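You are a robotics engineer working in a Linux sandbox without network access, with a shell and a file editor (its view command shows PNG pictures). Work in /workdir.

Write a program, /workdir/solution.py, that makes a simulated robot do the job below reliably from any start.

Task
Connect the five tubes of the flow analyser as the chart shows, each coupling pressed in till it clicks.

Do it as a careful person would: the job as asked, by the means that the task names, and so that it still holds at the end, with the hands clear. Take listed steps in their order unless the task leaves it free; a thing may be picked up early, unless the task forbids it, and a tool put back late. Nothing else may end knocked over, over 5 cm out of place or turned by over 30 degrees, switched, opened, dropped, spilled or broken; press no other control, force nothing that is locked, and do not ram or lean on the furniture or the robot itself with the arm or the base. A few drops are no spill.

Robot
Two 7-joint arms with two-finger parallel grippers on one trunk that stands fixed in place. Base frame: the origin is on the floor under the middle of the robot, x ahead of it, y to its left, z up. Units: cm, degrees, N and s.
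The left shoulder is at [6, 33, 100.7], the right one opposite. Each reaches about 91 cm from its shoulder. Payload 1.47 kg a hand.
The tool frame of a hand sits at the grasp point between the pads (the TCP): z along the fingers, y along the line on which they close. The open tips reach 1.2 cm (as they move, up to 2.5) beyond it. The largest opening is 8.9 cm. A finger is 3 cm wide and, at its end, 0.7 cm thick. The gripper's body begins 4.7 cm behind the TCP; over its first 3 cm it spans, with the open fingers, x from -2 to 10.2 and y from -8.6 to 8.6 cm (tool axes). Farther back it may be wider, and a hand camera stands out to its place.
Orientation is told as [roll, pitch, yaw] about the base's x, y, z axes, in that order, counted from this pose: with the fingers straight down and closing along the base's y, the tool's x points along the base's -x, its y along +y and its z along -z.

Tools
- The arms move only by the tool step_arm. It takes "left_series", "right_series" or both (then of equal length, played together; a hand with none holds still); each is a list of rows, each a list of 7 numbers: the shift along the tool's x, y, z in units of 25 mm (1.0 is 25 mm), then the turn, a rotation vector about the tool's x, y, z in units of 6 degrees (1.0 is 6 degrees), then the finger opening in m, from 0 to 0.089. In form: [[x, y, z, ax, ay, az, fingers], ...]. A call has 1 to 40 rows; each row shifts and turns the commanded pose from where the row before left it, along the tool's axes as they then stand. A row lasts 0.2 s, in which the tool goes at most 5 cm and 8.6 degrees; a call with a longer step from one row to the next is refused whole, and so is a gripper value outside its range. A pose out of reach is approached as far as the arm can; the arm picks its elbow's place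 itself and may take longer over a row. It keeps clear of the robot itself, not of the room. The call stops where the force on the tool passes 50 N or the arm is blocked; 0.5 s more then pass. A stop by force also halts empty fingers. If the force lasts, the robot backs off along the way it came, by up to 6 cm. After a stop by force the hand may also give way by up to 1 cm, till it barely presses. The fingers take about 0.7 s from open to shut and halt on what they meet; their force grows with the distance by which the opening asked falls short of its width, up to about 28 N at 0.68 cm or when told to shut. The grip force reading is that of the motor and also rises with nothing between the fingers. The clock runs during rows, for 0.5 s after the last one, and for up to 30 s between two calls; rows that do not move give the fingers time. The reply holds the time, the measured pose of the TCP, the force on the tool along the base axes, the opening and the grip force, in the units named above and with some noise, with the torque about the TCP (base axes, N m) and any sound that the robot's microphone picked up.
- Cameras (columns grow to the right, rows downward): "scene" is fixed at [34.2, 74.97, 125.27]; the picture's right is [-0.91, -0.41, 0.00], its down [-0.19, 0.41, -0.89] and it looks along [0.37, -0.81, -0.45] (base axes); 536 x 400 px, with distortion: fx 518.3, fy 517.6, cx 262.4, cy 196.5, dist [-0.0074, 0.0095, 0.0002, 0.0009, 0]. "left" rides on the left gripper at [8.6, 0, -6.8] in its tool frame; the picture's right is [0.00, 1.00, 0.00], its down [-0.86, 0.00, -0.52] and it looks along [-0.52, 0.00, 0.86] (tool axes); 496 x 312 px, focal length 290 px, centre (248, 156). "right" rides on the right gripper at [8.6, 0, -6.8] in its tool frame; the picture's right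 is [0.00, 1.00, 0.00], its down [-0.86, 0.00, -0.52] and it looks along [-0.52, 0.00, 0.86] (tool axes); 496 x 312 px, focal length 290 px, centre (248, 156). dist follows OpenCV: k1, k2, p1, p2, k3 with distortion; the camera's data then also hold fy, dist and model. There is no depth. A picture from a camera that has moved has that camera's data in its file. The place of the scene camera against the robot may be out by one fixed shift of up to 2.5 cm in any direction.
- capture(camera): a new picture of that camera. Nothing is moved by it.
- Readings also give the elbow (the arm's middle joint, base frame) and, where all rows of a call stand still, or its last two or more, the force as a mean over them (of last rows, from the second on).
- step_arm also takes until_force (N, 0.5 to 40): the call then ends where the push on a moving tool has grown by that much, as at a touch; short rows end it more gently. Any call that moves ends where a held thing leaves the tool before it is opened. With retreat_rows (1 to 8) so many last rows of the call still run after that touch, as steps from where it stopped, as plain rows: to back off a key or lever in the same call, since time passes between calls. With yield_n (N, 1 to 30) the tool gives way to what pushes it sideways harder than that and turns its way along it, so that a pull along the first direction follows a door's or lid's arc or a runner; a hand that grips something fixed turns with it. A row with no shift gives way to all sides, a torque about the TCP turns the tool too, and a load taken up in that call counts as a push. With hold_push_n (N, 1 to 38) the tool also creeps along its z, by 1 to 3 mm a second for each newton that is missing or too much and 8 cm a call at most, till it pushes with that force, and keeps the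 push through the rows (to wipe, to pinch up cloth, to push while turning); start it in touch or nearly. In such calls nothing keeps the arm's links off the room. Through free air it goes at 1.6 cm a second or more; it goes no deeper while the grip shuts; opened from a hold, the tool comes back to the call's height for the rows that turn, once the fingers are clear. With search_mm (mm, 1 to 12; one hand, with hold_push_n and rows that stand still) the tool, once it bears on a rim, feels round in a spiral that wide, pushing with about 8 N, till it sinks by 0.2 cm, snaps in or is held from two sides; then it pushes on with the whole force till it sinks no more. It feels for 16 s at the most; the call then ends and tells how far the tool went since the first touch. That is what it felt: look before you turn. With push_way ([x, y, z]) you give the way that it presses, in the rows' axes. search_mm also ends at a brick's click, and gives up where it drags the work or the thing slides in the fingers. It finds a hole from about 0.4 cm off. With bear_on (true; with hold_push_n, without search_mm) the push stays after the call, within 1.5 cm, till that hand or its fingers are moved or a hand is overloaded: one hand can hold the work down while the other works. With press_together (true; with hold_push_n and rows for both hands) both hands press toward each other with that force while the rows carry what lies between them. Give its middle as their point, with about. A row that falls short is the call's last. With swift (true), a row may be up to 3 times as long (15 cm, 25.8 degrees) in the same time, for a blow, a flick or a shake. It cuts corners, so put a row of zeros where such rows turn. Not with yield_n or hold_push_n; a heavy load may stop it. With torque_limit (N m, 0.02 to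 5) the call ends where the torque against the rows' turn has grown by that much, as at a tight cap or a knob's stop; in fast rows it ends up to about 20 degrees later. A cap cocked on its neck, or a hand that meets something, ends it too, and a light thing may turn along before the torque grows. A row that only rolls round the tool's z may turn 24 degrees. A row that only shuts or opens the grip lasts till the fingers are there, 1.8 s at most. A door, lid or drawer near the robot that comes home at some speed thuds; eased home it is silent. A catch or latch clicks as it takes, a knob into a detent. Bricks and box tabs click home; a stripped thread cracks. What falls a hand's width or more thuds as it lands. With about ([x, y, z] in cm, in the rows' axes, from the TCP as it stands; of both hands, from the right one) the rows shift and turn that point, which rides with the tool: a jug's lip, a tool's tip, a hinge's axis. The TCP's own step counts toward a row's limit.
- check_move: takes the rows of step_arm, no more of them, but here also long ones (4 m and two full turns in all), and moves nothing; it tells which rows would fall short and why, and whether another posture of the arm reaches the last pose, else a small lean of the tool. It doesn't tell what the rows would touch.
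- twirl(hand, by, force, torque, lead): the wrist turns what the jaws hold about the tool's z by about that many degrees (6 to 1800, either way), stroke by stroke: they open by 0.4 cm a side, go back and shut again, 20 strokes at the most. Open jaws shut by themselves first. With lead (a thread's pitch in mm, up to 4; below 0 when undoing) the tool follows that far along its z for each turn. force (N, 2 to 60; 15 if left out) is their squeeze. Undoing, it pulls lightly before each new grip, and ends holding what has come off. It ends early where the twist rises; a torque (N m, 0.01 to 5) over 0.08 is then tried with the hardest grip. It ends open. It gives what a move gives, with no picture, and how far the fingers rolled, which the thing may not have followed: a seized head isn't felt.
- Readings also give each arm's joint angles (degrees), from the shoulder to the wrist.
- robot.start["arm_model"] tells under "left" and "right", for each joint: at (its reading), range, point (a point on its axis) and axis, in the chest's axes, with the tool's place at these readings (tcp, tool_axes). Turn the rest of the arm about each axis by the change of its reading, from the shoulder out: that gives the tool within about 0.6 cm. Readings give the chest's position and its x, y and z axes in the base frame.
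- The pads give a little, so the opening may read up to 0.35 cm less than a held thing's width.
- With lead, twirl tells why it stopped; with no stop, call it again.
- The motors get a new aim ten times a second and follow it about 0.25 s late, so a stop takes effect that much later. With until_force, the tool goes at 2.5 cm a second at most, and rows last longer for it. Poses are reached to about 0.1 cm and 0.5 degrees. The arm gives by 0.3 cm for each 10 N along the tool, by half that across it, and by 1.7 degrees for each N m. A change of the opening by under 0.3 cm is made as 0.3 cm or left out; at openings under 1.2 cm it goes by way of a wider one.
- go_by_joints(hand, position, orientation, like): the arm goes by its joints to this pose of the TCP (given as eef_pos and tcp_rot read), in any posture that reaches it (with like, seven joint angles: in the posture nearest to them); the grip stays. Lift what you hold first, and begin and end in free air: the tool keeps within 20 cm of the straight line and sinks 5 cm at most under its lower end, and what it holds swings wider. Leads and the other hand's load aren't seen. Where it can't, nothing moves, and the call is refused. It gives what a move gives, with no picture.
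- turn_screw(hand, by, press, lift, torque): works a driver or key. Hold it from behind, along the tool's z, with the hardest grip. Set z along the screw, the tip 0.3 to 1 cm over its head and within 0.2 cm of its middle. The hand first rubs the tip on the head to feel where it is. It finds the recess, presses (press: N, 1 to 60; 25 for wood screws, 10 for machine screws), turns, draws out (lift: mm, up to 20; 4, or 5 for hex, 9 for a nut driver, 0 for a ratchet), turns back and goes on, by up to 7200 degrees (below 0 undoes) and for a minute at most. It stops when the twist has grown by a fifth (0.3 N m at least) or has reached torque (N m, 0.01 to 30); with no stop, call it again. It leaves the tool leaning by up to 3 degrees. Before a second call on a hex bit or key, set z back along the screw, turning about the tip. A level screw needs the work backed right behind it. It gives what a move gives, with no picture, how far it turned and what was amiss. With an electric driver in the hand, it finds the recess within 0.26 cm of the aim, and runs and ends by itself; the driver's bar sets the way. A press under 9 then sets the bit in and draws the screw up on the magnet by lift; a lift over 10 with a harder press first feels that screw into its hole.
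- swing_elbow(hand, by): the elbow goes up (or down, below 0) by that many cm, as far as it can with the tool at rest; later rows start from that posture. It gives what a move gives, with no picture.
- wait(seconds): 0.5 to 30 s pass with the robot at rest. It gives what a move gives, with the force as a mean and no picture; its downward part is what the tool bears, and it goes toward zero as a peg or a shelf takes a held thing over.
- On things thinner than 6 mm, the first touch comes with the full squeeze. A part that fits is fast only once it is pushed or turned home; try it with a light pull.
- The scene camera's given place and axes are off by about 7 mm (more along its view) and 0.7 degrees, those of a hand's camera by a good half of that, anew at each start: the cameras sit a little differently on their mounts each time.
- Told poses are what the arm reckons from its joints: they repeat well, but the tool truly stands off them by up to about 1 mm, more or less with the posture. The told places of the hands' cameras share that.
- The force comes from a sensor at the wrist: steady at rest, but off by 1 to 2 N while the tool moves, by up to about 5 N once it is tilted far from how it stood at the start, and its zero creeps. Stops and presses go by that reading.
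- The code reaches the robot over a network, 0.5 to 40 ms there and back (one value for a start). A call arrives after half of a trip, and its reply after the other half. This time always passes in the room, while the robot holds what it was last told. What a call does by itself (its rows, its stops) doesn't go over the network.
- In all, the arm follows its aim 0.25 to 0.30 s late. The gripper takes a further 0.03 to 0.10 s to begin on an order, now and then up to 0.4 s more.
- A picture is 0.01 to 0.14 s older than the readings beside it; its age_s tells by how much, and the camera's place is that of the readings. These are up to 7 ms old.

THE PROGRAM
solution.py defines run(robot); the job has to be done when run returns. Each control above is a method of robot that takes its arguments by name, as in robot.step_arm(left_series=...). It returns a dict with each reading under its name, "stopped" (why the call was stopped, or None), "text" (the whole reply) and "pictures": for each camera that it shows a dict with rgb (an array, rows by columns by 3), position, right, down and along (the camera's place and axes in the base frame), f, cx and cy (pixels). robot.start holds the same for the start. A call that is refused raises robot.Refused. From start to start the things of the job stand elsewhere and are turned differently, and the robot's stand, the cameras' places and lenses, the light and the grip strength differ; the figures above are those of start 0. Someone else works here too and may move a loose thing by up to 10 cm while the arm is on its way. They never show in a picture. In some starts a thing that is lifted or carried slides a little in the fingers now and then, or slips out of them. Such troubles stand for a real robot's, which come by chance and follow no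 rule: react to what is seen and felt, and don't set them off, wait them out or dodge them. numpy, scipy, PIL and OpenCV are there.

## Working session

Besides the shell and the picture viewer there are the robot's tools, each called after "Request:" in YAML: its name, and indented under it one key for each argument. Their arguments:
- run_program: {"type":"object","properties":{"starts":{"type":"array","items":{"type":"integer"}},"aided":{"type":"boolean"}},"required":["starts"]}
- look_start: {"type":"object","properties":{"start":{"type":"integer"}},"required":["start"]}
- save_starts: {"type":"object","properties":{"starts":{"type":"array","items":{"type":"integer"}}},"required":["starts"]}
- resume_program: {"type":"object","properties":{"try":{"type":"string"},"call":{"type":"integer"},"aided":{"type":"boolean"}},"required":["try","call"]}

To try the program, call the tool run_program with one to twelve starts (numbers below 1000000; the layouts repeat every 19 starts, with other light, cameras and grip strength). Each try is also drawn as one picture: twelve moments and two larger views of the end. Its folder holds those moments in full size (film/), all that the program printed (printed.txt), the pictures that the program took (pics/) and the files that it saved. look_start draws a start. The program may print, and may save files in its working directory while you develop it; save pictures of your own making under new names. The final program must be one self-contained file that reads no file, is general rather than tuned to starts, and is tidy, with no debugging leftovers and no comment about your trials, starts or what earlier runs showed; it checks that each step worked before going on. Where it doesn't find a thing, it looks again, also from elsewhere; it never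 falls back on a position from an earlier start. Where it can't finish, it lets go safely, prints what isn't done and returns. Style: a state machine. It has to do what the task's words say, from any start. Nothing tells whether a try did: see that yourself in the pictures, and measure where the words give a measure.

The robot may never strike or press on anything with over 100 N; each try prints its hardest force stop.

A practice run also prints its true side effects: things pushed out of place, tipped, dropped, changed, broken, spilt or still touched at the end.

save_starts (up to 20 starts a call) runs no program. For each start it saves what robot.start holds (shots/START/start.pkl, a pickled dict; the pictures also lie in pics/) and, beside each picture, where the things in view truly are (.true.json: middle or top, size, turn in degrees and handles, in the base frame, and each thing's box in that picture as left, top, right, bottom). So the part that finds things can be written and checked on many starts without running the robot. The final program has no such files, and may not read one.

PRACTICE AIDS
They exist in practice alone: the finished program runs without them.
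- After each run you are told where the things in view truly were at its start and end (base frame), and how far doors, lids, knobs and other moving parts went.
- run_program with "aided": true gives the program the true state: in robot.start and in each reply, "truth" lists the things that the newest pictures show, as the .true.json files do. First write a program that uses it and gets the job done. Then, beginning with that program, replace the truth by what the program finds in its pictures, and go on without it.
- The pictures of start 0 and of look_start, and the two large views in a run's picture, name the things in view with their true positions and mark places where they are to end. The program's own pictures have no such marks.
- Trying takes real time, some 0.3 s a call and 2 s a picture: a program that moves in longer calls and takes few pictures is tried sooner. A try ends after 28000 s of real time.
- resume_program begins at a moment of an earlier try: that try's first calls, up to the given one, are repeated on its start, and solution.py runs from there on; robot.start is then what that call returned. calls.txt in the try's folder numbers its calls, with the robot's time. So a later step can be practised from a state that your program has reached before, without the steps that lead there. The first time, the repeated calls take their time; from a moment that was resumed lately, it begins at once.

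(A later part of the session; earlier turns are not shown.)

View /workdir/v/a.png

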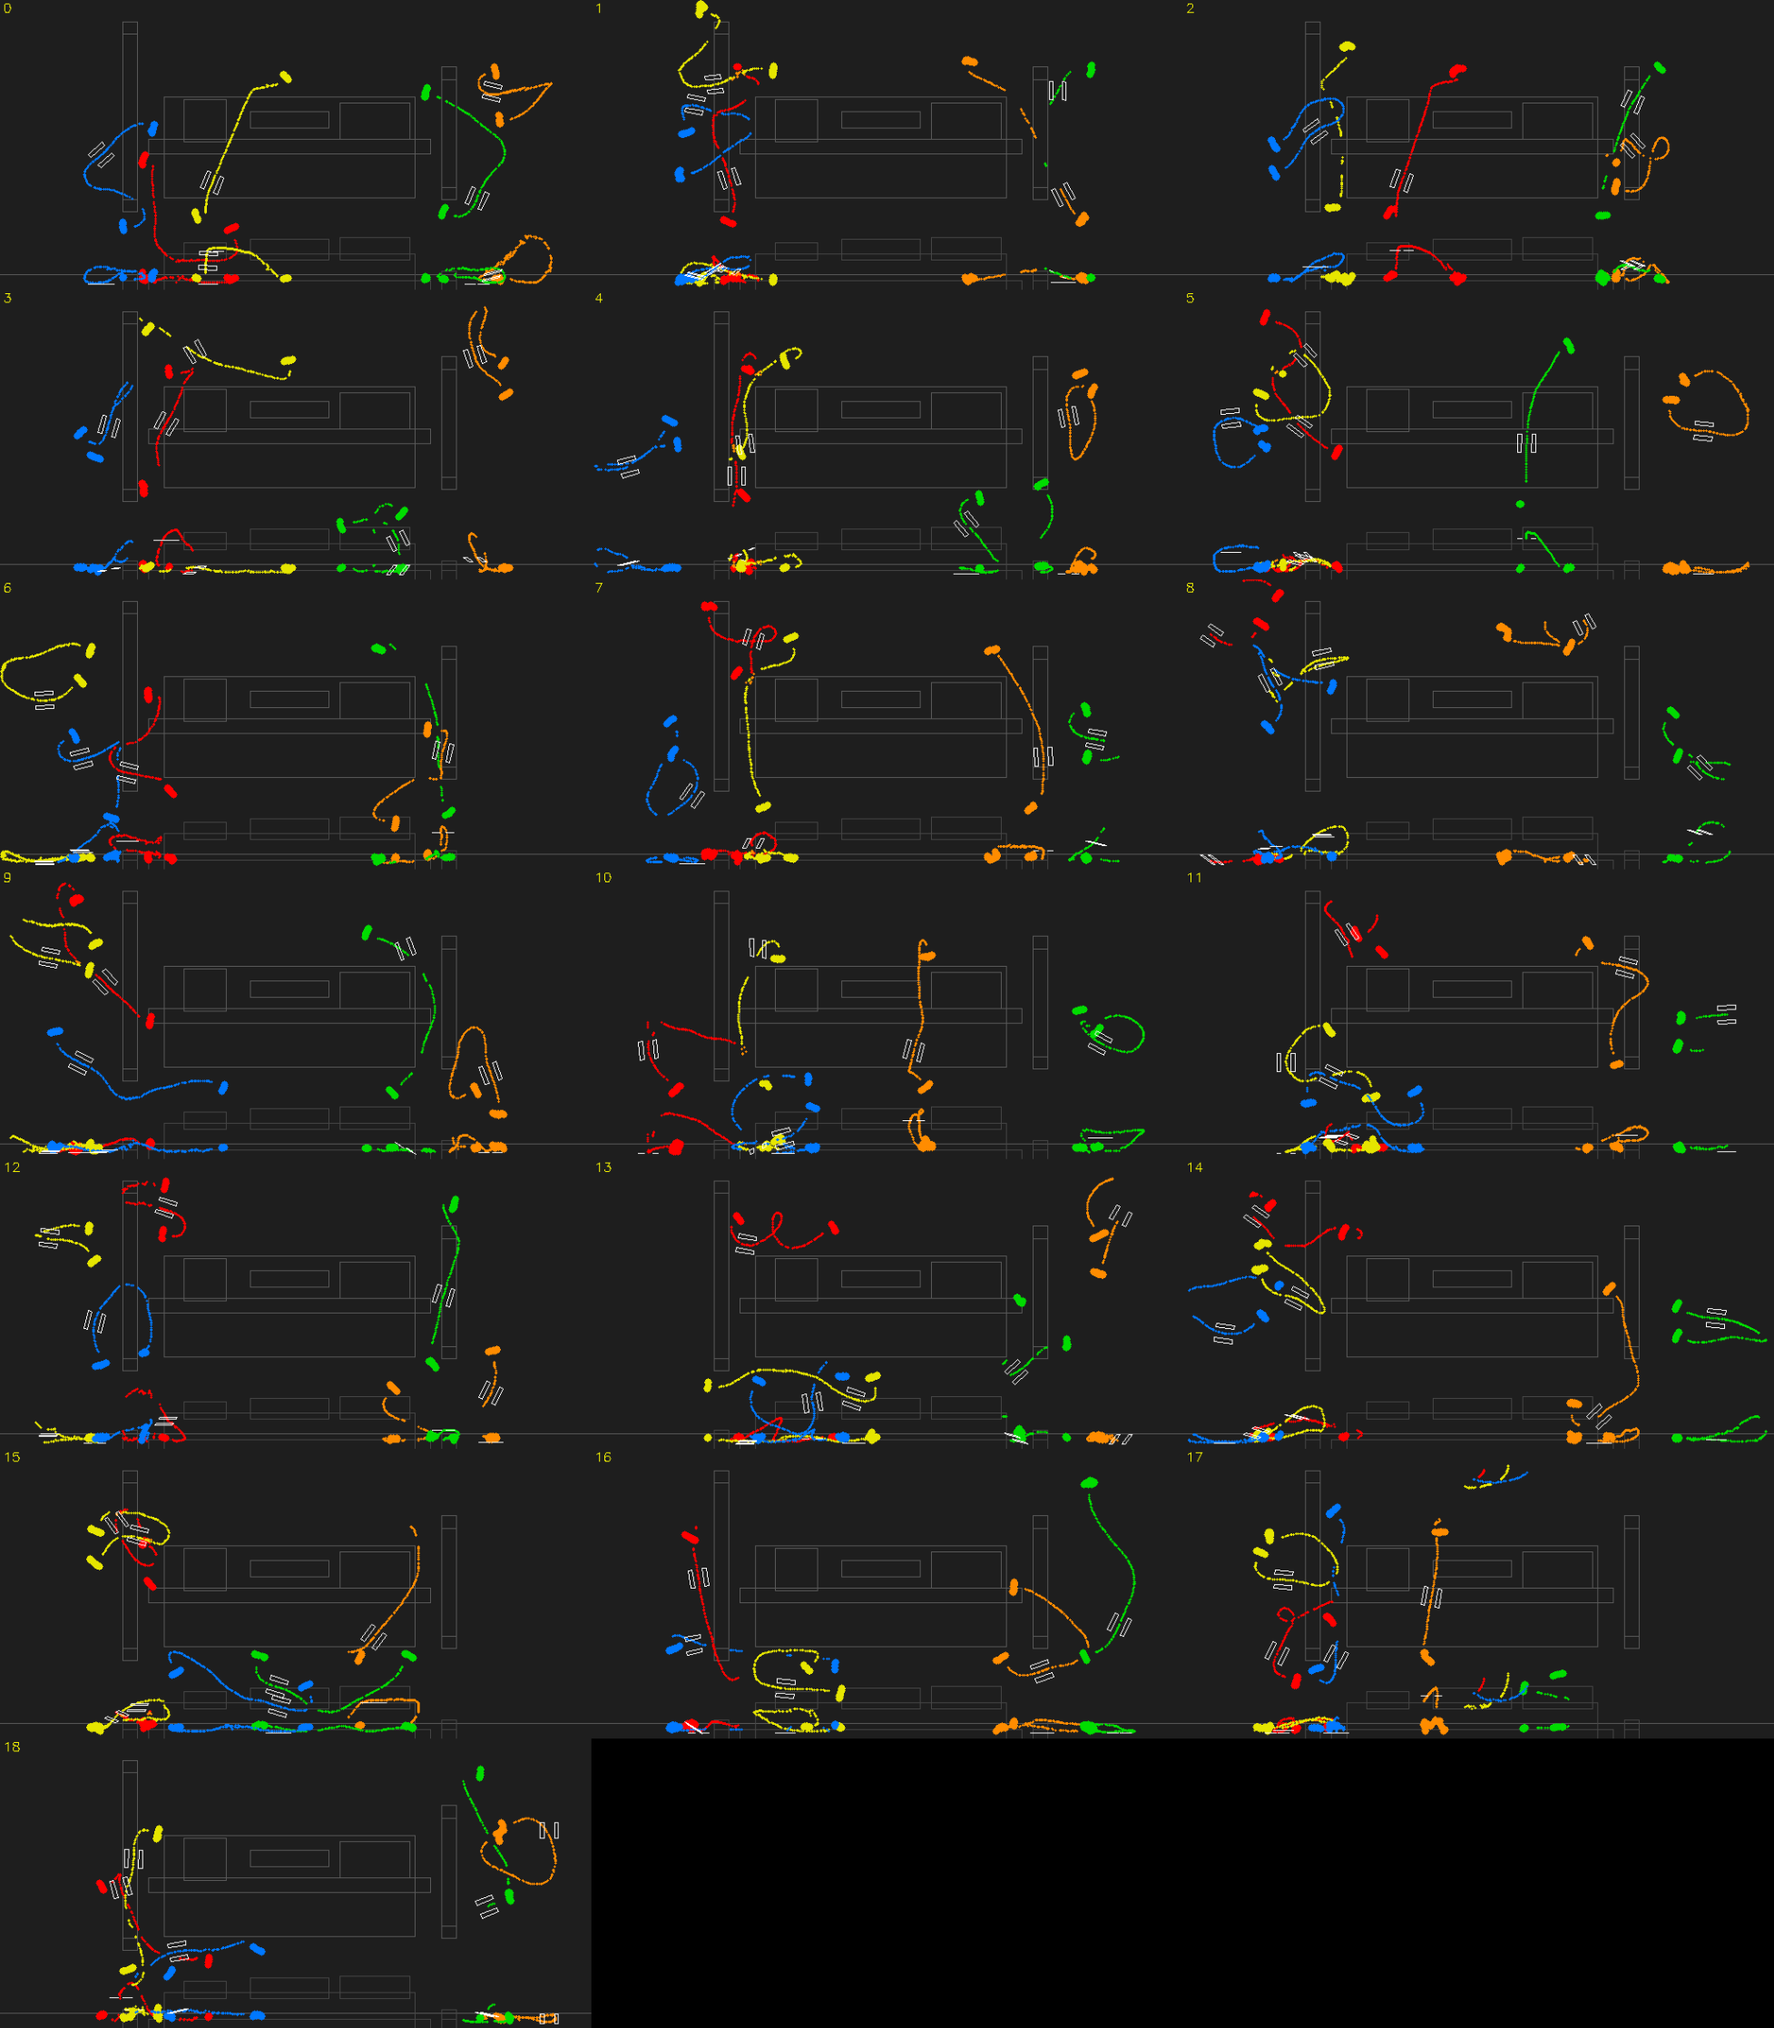

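```bash
cd /workdir; ls; cat src/00_head.py src/10_math.py src/20_arm.py
```

```text
base.py
dev.py
off.py
old
pics
runs
shots
show.py
solution.py
src
start0
t_cal.py
t_cam.py
t_col.py
t_o.py
t_pinch.py
t_reach.py
t_tr.py
tools.py
v
x_survey.py
"""Connects the five tubes of the flow analyser as its chart shows.

One hand pinches a tube and lifts it, so that its couplings hang free. The other hand takes
each coupling by its top end, sets it over its port and presses it in till it clicks.
Lengths are in cm and angles in radians, unless a name says otherwise.
"""
import itertools

import cv2
import numpy as np
from scipy import ndimage, sparse
from scipy.optimize import least_squares
from scipy.sparse.csgraph import connected_components, dijkstra, minimum_spanning_tree
from scipy.spatial import cKDTree
from scipy.spatial.transform import Rotation

HANDS = ("left", "right")
OTHER = {"left": "right", "right": "left"}
SIDE = {"left": 1.0, "right": -1.0}
COLOURS = ("red", "orange", "yellow", "green", "blue")
UP = np.array([0.0, 0.0, 1.0])

# The analyser, measured from the middle of its row of ports (back, left, up).
PORT_PITCH = 4.0
PORTS = np.array([[0.0, (4.5 - k) * PORT_PITCH, 0.0] for k in range(10)])
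TABLE_LEVEL, TABLE_EDGE = -5.0, -13.5
FIXTURES = {
    "table": ((TABLE_EDGE - 2, -50, -80), (70, 50, TABLE_LEVEL)),
    "wall": ((-100, -200, -80), (100, -51, 150)),
    "case": ((-2.75, -20.8, -6), (14.0, 20.8, 0)),
    "pump": ((6.5, 10.5, -1), (13.5, 17.5, 1.8)),
    "coil": ((8.8, -6.5, -1), (11.5, 6.5, 2.3)),
    "heater and cell": ((7.0, -19.9, -1), (13.0, -8.4, 2.6)),
    "left rail": ((-3.0, 25.2, -6), (24.3, 27.7, -2.9)),
    "right rail": ((-1.0, -27.7, -6), (16.8, -25.2, -2.9)),
    "feet": ((4.5, -23.3, -6), (6.9, 23.3, -4.5)),
    "left rail's feet": ((-5.0, 25.2, -6), (26.3, 27.7, -4.5)),
    "right rail's feet": ((-3.0, -27.7, -6), (19.0, -25.2, -4.5)),
}
GROUNDS = ["table", "case", "left rail", "right rail"]

# The chart, measured from the middle of its row of dots (into the board, left, up its slope).
CHART_PITCH, CHART_LEAN = 3.78, np.radians(30)
CHART_BOARD = (0, -21.2, -14.6), (12, 21.2, 16)

# A coupling, measured from the tip of its pin, and its tube.
PIN_LENGTH, PIN_RADIUS = 1.25, 0.3
COUPLING_LENGTH, BODY_RADIUS = 4.25, 0.75
SPIGOT_AT, SPIGOT_REACH, SPIGOT_RADIUS = 2.9, 1.35, 0.31
TUBE_LENGTH, TUBE_RADIUS = 30.0, 0.19

# The hand, in its tool frame.
FINGER_TIP = 2.47
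CAMERA_AT = np.array([8.6, 0.0, -6.8])
CAMERA_AXES = np.array([[0.0, -0.856, -0.517], [1.0, 0.0, 0.0], [0.0, -0.517, 0.856]])
FINGERS_DOWN = np.diag([-1.0, 1.0, -1.0])


class Setback(Exception):
    """A step didn't work out, and the job has to take stock."""


# ---------------------------------------------------------------- geometry

def norm(v):
    return np.linalg.norm(v, axis=-1)


def unit(v):
    v = np.asarray(v, float)
    return v / (norm(v)[..., None] + 1e-12)


def rotation(vector):
    return Rotation.from_rotvec(np.array(vector, float)).as_matrix()


def turn_between(a, b):
    """The rotation vector, in base axes, that takes the frame a to the frame b."""
    return Rotation.from_matrix(b @ np.swapaxes(a, -1, -2)).as_rotvec()


def heading(angle):
    return np.stack([np.cos(angle), np.sin(angle), np.zeros_like(angle)], axis=-1)


def bearing(v):
    return np.arctan2(v[..., 1], v[..., 0])


def wrap(angle):
    return (angle + np.pi) % (2 * np.pi) - np.pi


def frame_from(z, x):
    """The frame with this z axis whose x axis is as near to x as can be."""
    z = unit(z)
    x = unit(x - (x * z).sum(-1, keepdims=True) * z)
    z = np.broadcast_to(z, x.shape)
    return np.stack([x, np.cross(z, x), z], axis=-1)


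def frame_from_angles(degrees):
    return Rotation.from_euler("xyz", degrees, degrees=True).as_matrix() @ FINGERS_DOWN


def angles_from_frame(frame):
    m = frame @ FINGERS_DOWN
    roll = np.arctan2(m[2, 1], m[2, 2])
    m = m @ rotation([-roll, 0, 0])
    return np.degrees([roll, np.arctan2(-m[2, 0], m[2, 2]), np.arctan2(-m[0, 1], m[1, 1])])


def camera_pose(eye, target, top):
    """The tool pose whose camera looks from eye at target, with top upward in the picture."""
    axes = frame_from(np.asarray(target) - eye, -np.asarray(top, float))
    camera = np.stack([-axes[..., 1], axes[..., 0], axes[..., 2]], axis=-1)
    frame = camera @ unit(CAMERA_AXES).T
    return eye - frame @ CAMERA_AT, frame


def between(start, goal, shares):
    """The poses at these shares of the straight way from one pose to another."""
    shares = np.asarray(shares, float)[:, None]
    return start[0] + shares * (goal[0] - start[0]), rotation(shares * turn_between(start[1], goal[1])) @ start[1]


def segment_distance(points, a, b):
    share = np.clip((points - a) @ (b - a) / ((b - a) @ (b - a) + 1e-9), 0, 1)
    return norm(points - a - share[..., None] * (b - a))


# ---------------------------------------------------------------- the arms and the room

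def hand_balls(opening):
    """Balls (x, y, z, radius in the tool frame) that fill a hand with this opening."""
    pad, knuckle = opening / 2, 3.9 + 0.45 * opening
    balls = [(9.2, 0, -8.3, 1.9), (6.4, 0, -10.3, 1.3), (-4.0, 0, -10.2, 2.4),
             (0, 0, -16, 4.0), (0, 0, -20, 4.0), (0, 0, -25.5, 4.4)]
    for s in (-1, 1):
        balls += [(0, s * 2.8, -7.3, 2.7), (0, s * 1.8, -12, 3.8), (0, s * knuckle, -4.5, 1.4),
                  (0, s * (pad + knuckle + 0.7) / 2, -2.9, 1.4)]
        for x in (-1, 1):
            balls += [(1.2 * x, s * (pad + 0.33), FINGER_TIP - 0.33, 0.33),
                      (0.9 * x, s * (pad + 0.65), 0.7, 0.65), (0.9 * x, s * (pad + 0.7), -0.9, 0.7)]
    return np.array(balls, float)


def place_balls(balls, pos, frame):
    return pos[..., None, :] + balls[:, :3] @ np.swapaxes(frame, -1, -2)


class Arm:
    """Kinematics and bulk of one arm, for many postures at a time."""

    LINK_RADII = np.array([6.0, 5.5, 5.5, 5.2, 5.2, 5.0, 5.0, 5.0, 5.0, 4.5, 4.5, 4.8])

    def __init__(self, model, chest, chest_axes):
        base = np.array(chest_axes, float).T
        self.at = np.radians(model["at"])
        self.low, self.high = np.radians(model["range"]).T
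        self.point = np.array(model["point"]) @ base.T + chest
        self.axis = unit(np.array(model["axis"]) @ base.T)
        self.skew = np.array([np.cross(np.eye(3), a) for a in self.axis])
        self.tcp = base @ model["tcp"] + chest
        self.frame = Rotation.from_matrix(base @ np.array(model["tool_axes"]).T).as_matrix()
        self.shoulder = self.point[0]
        self.mirror = np.sign(self.axis[0, 2])

    def forward(self, q):
        """Tool positions, tool frames, and a point and the direction of each joint's axis."""
        n = len(q)
        turn, shift = np.tile(np.eye(3), (n, 1, 1)), np.zeros((n, 3))
        points, axes = np.empty((n, 7, 3)), np.empty((n, 7, 3))
        sin, cos = np.sin(q - self.at)[..., None, None], np.cos(q - self.at)[..., None, None]
        for i, skew in enumerate(self.skew):
            points[:, i], axes[:, i] = turn @ self.point[i] + shift, turn @ self.axis[i]
            turn = turn @ (np.eye(3) + sin[:, i] * skew + (1 - cos[:, i]) * (skew @ skew))
            shift = points[:, i] - turn @ self.point[i]
        return turn @ self.tcp + shift, turn @ self.frame, points, axes

    def inverse(self, pos, frame, q, steps, swivel=None):
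        """Postures near q that reach the poses, and which of them do. The third joint is drawn to swivel."""
        for k in range(steps + 1):
            at, turned, points, axes = self.forward(q)
            error = np.hstack([pos - at, 20 * turn_between(turned, frame)])
            size = norm(error)
            if k == steps:
                return q, size < 0.2
            columns = np.concatenate([np.cross(axes, at[:, None] - points), 20 * axes], axis=2)
            jacobian = columns.transpose(0, 2, 1)
            drift = np.zeros_like(q)
            if swivel is not None and k < steps - 5:
                drift[:, 2] = 0.3 * (swivel - q[:, 2])
            wanted = error[..., None] - jacobian @ drift[..., None]
            damped = jacobian @ columns + (0.1 + size)[:, None, None] * np.eye(6)
            change = drift + (columns @ np.linalg.solve(damped, wanted))[..., 0]
            change *= np.minimum(1, 0.4 / (np.abs(change).max(axis=1, keepdims=True) + 1e-9))
            q = np.clip(q + change, self.low, self.high)

    def postures(self, pos, frame, swivels=(-55, -25, 0, 30)):
        """Elbow-up postures that reach the poses, and for each the index of its pose."""
        index = np.repeat(np.arange(len(pos)), len(swivels))
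        swivel = np.tile(np.radians(swivels), len(pos))
        pos, frame = pos[index], frame[index]
        q = np.tile(np.radians([0.0, 20, 0, 100, 0, 60, 0]), (len(pos), 1))
        q[:, 0] = bearing(pos - 25 * frame[:, :, 2] - self.shoulder) * self.mirror - 0.7 * swivel
        q[:, 2] = swivel
        _, turned, _, axes = self.forward(q)
        swing = np.arccos(np.clip((turned[:, :, 2] * frame[:, :, 2]).sum(1), -1, 1))
        x = (rotation(unit(np.cross(frame[:, :, 2], turned[:, :, 2])) * swing[:, None]) @ frame)[:, :, 0]
        q[:, 6] = np.arctan2((np.cross(turned[:, :, 0], x) * axes[:, 6]).sum(1), (turned[:, :, 0] * x).sum(1))
        q, reached = self.inverse(pos, frame, np.clip(q, self.low, self.high), 32, swivel)
        return q[reached], index[reached]

    def follow(self, q, start, goal, count):
        """The postures that straight moves from start to goal pass through, and which moves are made."""
        turn, way, made = turn_between(start[1], goal[1]), [], np.ones(len(q), bool)
        for share in np.arange(1, count + 1) / count:
            pos = start[0] + share * (goal[0] - start[0])
            after, reached = self.inverse(pos, rotation(share * turn) @ start[1], q, 4)
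            made &= reached & (np.abs(after - q).max(axis=1) < 0.8)
            q = after
            way.append(q)
        return np.stack(way, axis=1), made

    def strain(self, q):
        """A cost for postures that are near a joint's limit or nearly stretched."""
        room = np.minimum(q - self.low, self.high - q)
        return (np.maximum(0, 1 - room / np.radians([25, 25, 25, 75, 25, 25, 25])) ** 2).sum(-1)

    def balls(self, q, opening):
        """Centres and radii of balls that fill the arm and its hand."""
        pos, frame, points, axes = self.forward(q)
        shoulder, elbow, wrist = points[:, 0], points[:, 3], points[:, 4]
        out, upper, hinge, fore, flank = (self.mirror * s * axes[:, i] for i, s in zip(range(1, 6), (-1, 1, -1, 1, -1)))
        crook = wrist - 34.25 * fore
        links = [shoulder + 10 * upper - 8 * out, shoulder + 19 * upper, elbow, elbow + 5 * hinge, elbow + 10 * hinge,
                 (elbow + crook) / 2 + 10 * hinge + 5 * fore, crook + 10 * fore + 8 * hinge, crook + 11 * fore,
                 crook + 19 * fore, wrist - 8 * fore + 5 * flank, wrist + 8 * flank, wrist]
        hand = hand_balls(opening)
        centres = np.concatenate([np.stack(links, axis=1), place_balls(hand, pos, frame)], axis=1)
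        return centres, np.concatenate([self.LINK_RADII, hand[:, 3]])


class Room:
    """The things that the arms keep clear of, as named boxes."""

    def __init__(self):
        self.boxes = {}

    def put(self, name, low, high, origin=np.zeros(3), axes=np.eye(3)):
        low, high = np.array(low, float), np.array(high, float)
        self.boxes[name] = (origin + axes @ (low + high) / 2, axes, (high - low) / 2)

    def distances(self, points, names=None):
        """The signed distance of each point from each box, along a new last axis."""
        out = []
        for name in names or self.boxes:
            centre, axes, half = self.boxes[name]
            beyond = np.abs((points - centre) @ axes) - half
            out.append(norm(np.maximum(beyond, 0)) + np.minimum(beyond.max(axis=-1), 0))
        return np.stack(out, axis=-1)

    def hides(self, name, eye, points):
        """Whether this box stands between the eye and each point."""
        centre, axes, half = self.boxes[name]
        start, way = (eye - centre) @ axes, (points - eye) @ axes + 1e-9
        near, far = (-half - start) / way, (half - start) / way
        enters, leaves = np.minimum(near, far).max(axis=-1), np.maximum(near, far).min(axis=-1)
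        return (enters < leaves) & (enters < 1) & (leaves > 0)

    def gaps(self, centres, radii, names=None):
        return (self.distances(centres, names) - radii[:, None]).min(axis=-2)


def gap_between(balls, others):
    (a, ra), (b, rb) = balls, others
    squares = (a * a).sum(-1)[..., None] + (b * b).sum(-1)[..., None, :] - 2 * a @ np.swapaxes(b, -1, -2)
    return (np.sqrt(np.maximum(squares, 0)) - ra[:, None] - rb).min(axis=(-1, -2))
```

```bash
cd /workdir; cat src/30_rig.py src/40_view.py
```

```text
# ---------------------------------------------------------------- moving

class Rig:
    """The robot: its readings, and moves that are checked against the room and the other arm."""

    MARGIN = 3.5

    def __init__(self, robot):
        self.robot, self.state = robot, robot.start
        chest = np.array(self.state["chest position"])
        self.arms = {h: Arm(self.state["arm_model"][h], chest, self.state["chest axes"]) for h in HANDS}
        self.asked = {h: min(8.9, self.width(h)) for h in HANDS}
        self.cameras = {h: Camera(h) for h in HANDS}
        self.random = np.random.default_rng(0)
        self.room = Room()
        self.room.put("trunk", [-20, -13, -100], [11, 13, 25], chest)

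    def pose(self, hand):
        return np.array(self.state[hand + "_eef_pos"]), frame_from_angles(self.state[hand + "_tcp_rot"])

    def joints(self, hand):
        return np.radians(self.state[hand + "_joint angles"])

    def width(self, hand):
        return self.state[hand + "_gripper_width"]

    def force(self, hand):
        return np.array(self.state[hand + "_contact_force"])

    def balls(self, hand, q=None, opening=None):
        q = self.joints(hand)[None] if q is None else q
        return self.arms[hand].balls(q, self.width(hand) if opening is None else opening)

    def gaps(self, hand, q, opening=None, other=None):
        """For each posture, its distance from each box of the room and, last, from the other arm."""
        balls = self.balls(hand, q, opening)
        return np.column_stack([self.room.gaps(*balls), gap_between(balls, other or self.balls(OTHER[hand]))])

    def look(self, hand):
        picture = self.robot.capture(camera=hand)["pictures"][hand]
        return View(picture, self.cameras[hand], self.pose(hand), self.width(hand))

    def wait(self, seconds):
        self.state = self.robot.wait(seconds=seconds)

    def fingers(self, hand, opening):
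        self.asked[hand] = opening
        self.state = self.robot.step_arm(**{hand + "_series": [[0, 0, 0, 0, 0, 0, opening / 100]] * 2})

    def glide(self, goals, step=3.0, turn=0.12, **options):
        """Moves the hands in straight lines to their goals, in steps of this size. Tells whether they got there."""
        starts = {h: self.pose(h) for h in goals}
        spans = [max(norm(goals[h][0] - starts[h][0]) / step, norm(turn_between(starts[h][1], goals[h][1])) / turn)
                 for h in goals]
        count = max(1, int(np.ceil(max(spans))))
        series = {}
        for hand, goal in goals.items():
            pos, frame = between(starts[hand], goal, np.arange(count + 1) / count)
            shift = np.einsum("ni,nij->nj", np.diff(pos, axis=0), frame[:-1]) / 2.5
            spin = np.einsum("ni,nij->nj", turn_between(frame[:-1], frame[1:]), frame[:-1]) / np.radians(6)
            series[hand + "_series"] = np.column_stack([shift, spin, np.full(count, self.asked[hand] / 100)])
        for first in range(0, count, 40):
            self.state = self.robot.step_arm(**{k: v[first:first + 40].tolist() for k, v in series.items()}, **options)
            if self.state["stopped"]:
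                return False
        return all(self.is_at(h, goal) for h, goal in goals.items())

    def is_at(self, hand, goal):
        pos, frame = self.pose(hand)
        return norm(pos - goal[0]) < 0.7 and norm(turn_between(frame, goal[1])) < 0.06

    def choose(self, hand, pos, frame, cost=None, margin=MARGIN, opening=None):
        """Clear postures for some of these poses, the best first, and for each the index of its pose."""
        arm = self.arms[hand]
        q, index = arm.postures(pos, frame)
        if not len(q):
            return q, index
        gap = self.gaps(hand, q, opening).min(axis=1)
        total = 4 * arm.strain(q) + 0.4 * norm(q - self.joints(hand)) + 0.3 * np.maximum(0, margin + 4 - gap)
        total += 0 if cost is None else np.asarray(cost)[index]
        order = [i for i in np.argsort(total) if gap[i] > margin]
        return q[order], index[order]

    def reach(self, hand, pos, frame, cost=None, margin=MARGIN):
        """Takes the hand through free air to the best of these poses. Gives its index, or None."""
        q, index = self.choose(hand, pos, frame, cost, margin)
        return next((i for goal, i in zip(q[:6], index) if self.travel(hand, goal)), None)

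    def route(self, hand, goal):
        """Postures that lead clear of everything from the present one to the goal, or None."""
        arm, start = self.arms[hand], self.joints(hand)
        needed = np.minimum(self.MARGIN, self.gaps(hand, np.array([start, goal])).min(axis=0) - 0.15)

        def clear(a, b):
            way = np.linspace(a, b, 3 + int(np.abs(b - a) @ [14, 14, 10, 10, 6, 6, 3]))
            return (self.gaps(hand, way) > needed).all()

        if clear(start, goal):
            return [goal]
        ahead, behind = [], []
        for spread in (0.15, 0.3, 0.5, 0.8):
            vias = start + self.random.uniform(0, 1, (150, 1)) * (goal - start)
            vias = np.clip(vias + self.random.normal(0, spread, vias.shape), arm.low + 0.1, arm.high - 0.1)
            vias = vias[(self.gaps(hand, vias) > needed + 1).all(axis=1)]
            for via in sorted(vias, key=lambda v: norm(v - start) + norm(v - goal))[:50]:
                first, second = clear(start, via), clear(via, goal)
                if first and second:
                    return [via, goal]
                ahead += [via] * int(first)
                behind += [via] * int(second)
        pairs = sorted(itertools.product(ahead, behind), key=lambda pair: norm(pair[0] - pair[1]))
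        return next(([a, b, goal] for a, b in pairs[:100] if clear(a, b)), None)

    def travel(self, hand, goal):
        """Takes the arm to this posture by its joints. Tells whether there was a way."""
        way = self.route(hand, goal)
        return way is not None and all(self.swing(hand, q) for q in way)

    def swing(self, hand, goal, depth=0):
        """One straight move of the joints, halved where the tool would sweep too wide or the robot declines."""
        start = self.joints(hand)
        pos, frame, _, _ = self.arms[hand].forward(np.linspace(start, goal, 13))
        sag = min(pos[0, 2], pos[-1, 2]) - pos[:, 2].min()
        if depth == 3 or (segment_distance(pos, pos[0], pos[-1]).max() < 12 and sag < 3):
            try:
                self.state = self.robot.go_by_joints(hand=hand, position=pos[-1].tolist(), like=np.degrees(goal).tolist(),
                                                     orientation=angles_from_frame(frame[-1]).tolist())
            except self.robot.Refused:
                if depth == 3:
                    return False
            else:
                if self.state["stopped"]:
                    raise Setback(f"the {hand} arm was stopped on its way")
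                return True
        return all(self.swing(hand, q, depth + 1) for q in ((start + goal) / 2, goal))


# ---------------------------------------------------------------- pictures

HUES = {"red": (-20, 12), "orange": (12, 34), "yellow": (34, 70), "green": (100, 175), "blue": (219, 255)}


class Camera:
    """What has been learnt of a hand's camera: its colour cast, and how it sits on its mount (shift, turn)."""

    def __init__(self, hand):
        self.hand, self.gains, self.mount = hand, None, np.zeros(6)

    def balanced(self, rgb):
        rgb = rgb.astype(np.float32)
        if self.gains is None:
            grey = rgb[(rgb.min(axis=2) > 40) & (rgb.max(axis=2) < 245)]
            self.gains = 120 / np.median(grey) / np.median(grey / grey.mean(axis=1, keepdims=True), axis=0)
        return (rgb * self.gains / 255).astype(np.float32)


class View:
    """One picture of a hand's camera, with its place and its colours sorted."""

    def __init__(self, picture, camera, tool, opening):
        self.camera, self.tool, self.opening = camera, tool, opening
        self.told_eye = np.array(picture["position"], float)
        axes = np.column_stack([picture["right"], picture["down"], picture["along"]])
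        self.told_axes = Rotation.from_matrix(axes).as_matrix()
        self.focal, self.centre = picture["f"], np.array([picture["cx"], picture["cy"]]) - 0.5
        self.rgb = camera.balanced(picture["rgb"])
        self.grey = self.rgb.mean(axis=2)
        self.size = np.array(self.grey.shape[::-1])
        hue, saturation, value = cv2.split(cv2.cvtColor(cv2.GaussianBlur(self.rgb, (0, 0), 0.6), cv2.COLOR_RGB2HSV))
        hue = (hue + 60) % 360 - 60
        self.chroma = saturation * value
        vivid = (saturation > 0.22) & (self.chroma > 0.075)
        vivid &= self.chroma > 0.45 * cv2.dilate(self.chroma, np.ones((3, 3)))
        self.masks = {c: vivid & (hue >= low) & (hue < high) for c, (low, high) in HUES.items()}
        self.vivid = np.any(list(self.masks.values()), axis=0)
        self.cache = {}
        self.settle()

    def settle(self):
        """Takes over the camera's present calibration."""
        self.eye = self.told_eye + self.told_axes @ self.camera.mount[:3]
        self.axes = self.told_axes @ rotation(self.camera.mount[3:])

    def project(self, points):
        local = (points - self.eye) @ self.axes
        depth = np.maximum(local[..., 2], 1e-3)
        return local[..., :2] / depth[..., None] * self.focal + self.centre, depth

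    def rays(self, pixels):
        flat = (np.asarray(pixels, float) - self.centre) / self.focal
        return np.concatenate([flat, np.ones_like(flat[..., :1])], axis=-1) @ self.axes.T

    def on_level(self, pixels, level):
        rays = self.rays(pixels)
        return self.eye + rays * ((level - self.eye[2]) / np.minimum(rays[..., 2], -1e-3))[..., None]

    def shows(self, pixels):
        return ((pixels > 1) & (pixels < self.size - 2)).all(axis=-1)

    @staticmethod
    def sample(image, pixels):
        flat = pixels.reshape(-1, 2)
        return ndimage.map_coordinates(image, flat.T[::-1], order=1, mode="nearest").reshape(pixels.shape[:-1])

    def ridges(self, colour):
        """Maps of the depth inside this colour's mask, of nearness to its middle line, and of where it could hide."""
        if colour not in self.cache:
            mask = self.masks[colour].astype(np.uint8)
            inside = cv2.distanceTransform(mask, cv2.DIST_L2, 5)
            smooth = cv2.GaussianBlur(inside, (0, 0), 1.1)
            middle = smooth / np.maximum(cv2.dilate(smooth, np.ones((5, 5))), 0.3)
            covered = cv2.dilate((self.vivid & (mask == 0)).astype(np.uint8), np.ones((3, 3))) | self.finger_mask()
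            self.cache[colour] = cv2.dilate(inside, np.ones((3, 3))), middle, covered.astype(np.float32)
        return self.cache[colour]

    def finger_mask(self, margin=0.25):
        """The pixels that the hand's own fingers hide."""
        mask, pad = np.zeros(self.grey.shape, np.uint8), self.opening / 2
        knuckle = 5.2 + 0.45 * self.opening
        parts = [((FINGER_TIP, pad + 0.65), (1.3, pad + 0.65)), ((1.4, pad + 1.4), (-1.5, pad + 1.6)),
                 ((-1.2, pad + 2.2), (-4.0, knuckle))]
        for side, part in itertools.product((-1, 1), parts):
            corners = [(x * (1.5 + margin), side * y, z + margin)
                       for z, outer in part for x in (-1, 1) for y in (pad - margin, outer + margin)]
            pixels, _ = self.project(self.tool[0] + np.array(corners) @ self.tool[1].T)
            cv2.fillConvexPoly(mask, cv2.convexHull(np.clip(pixels, -2000, 2000).astype(np.int32)), 1)
        return (mask > 0) & (cv2.dilate((self.grey < 0.27).astype(np.uint8), np.ones((5, 5))) > 0)
```

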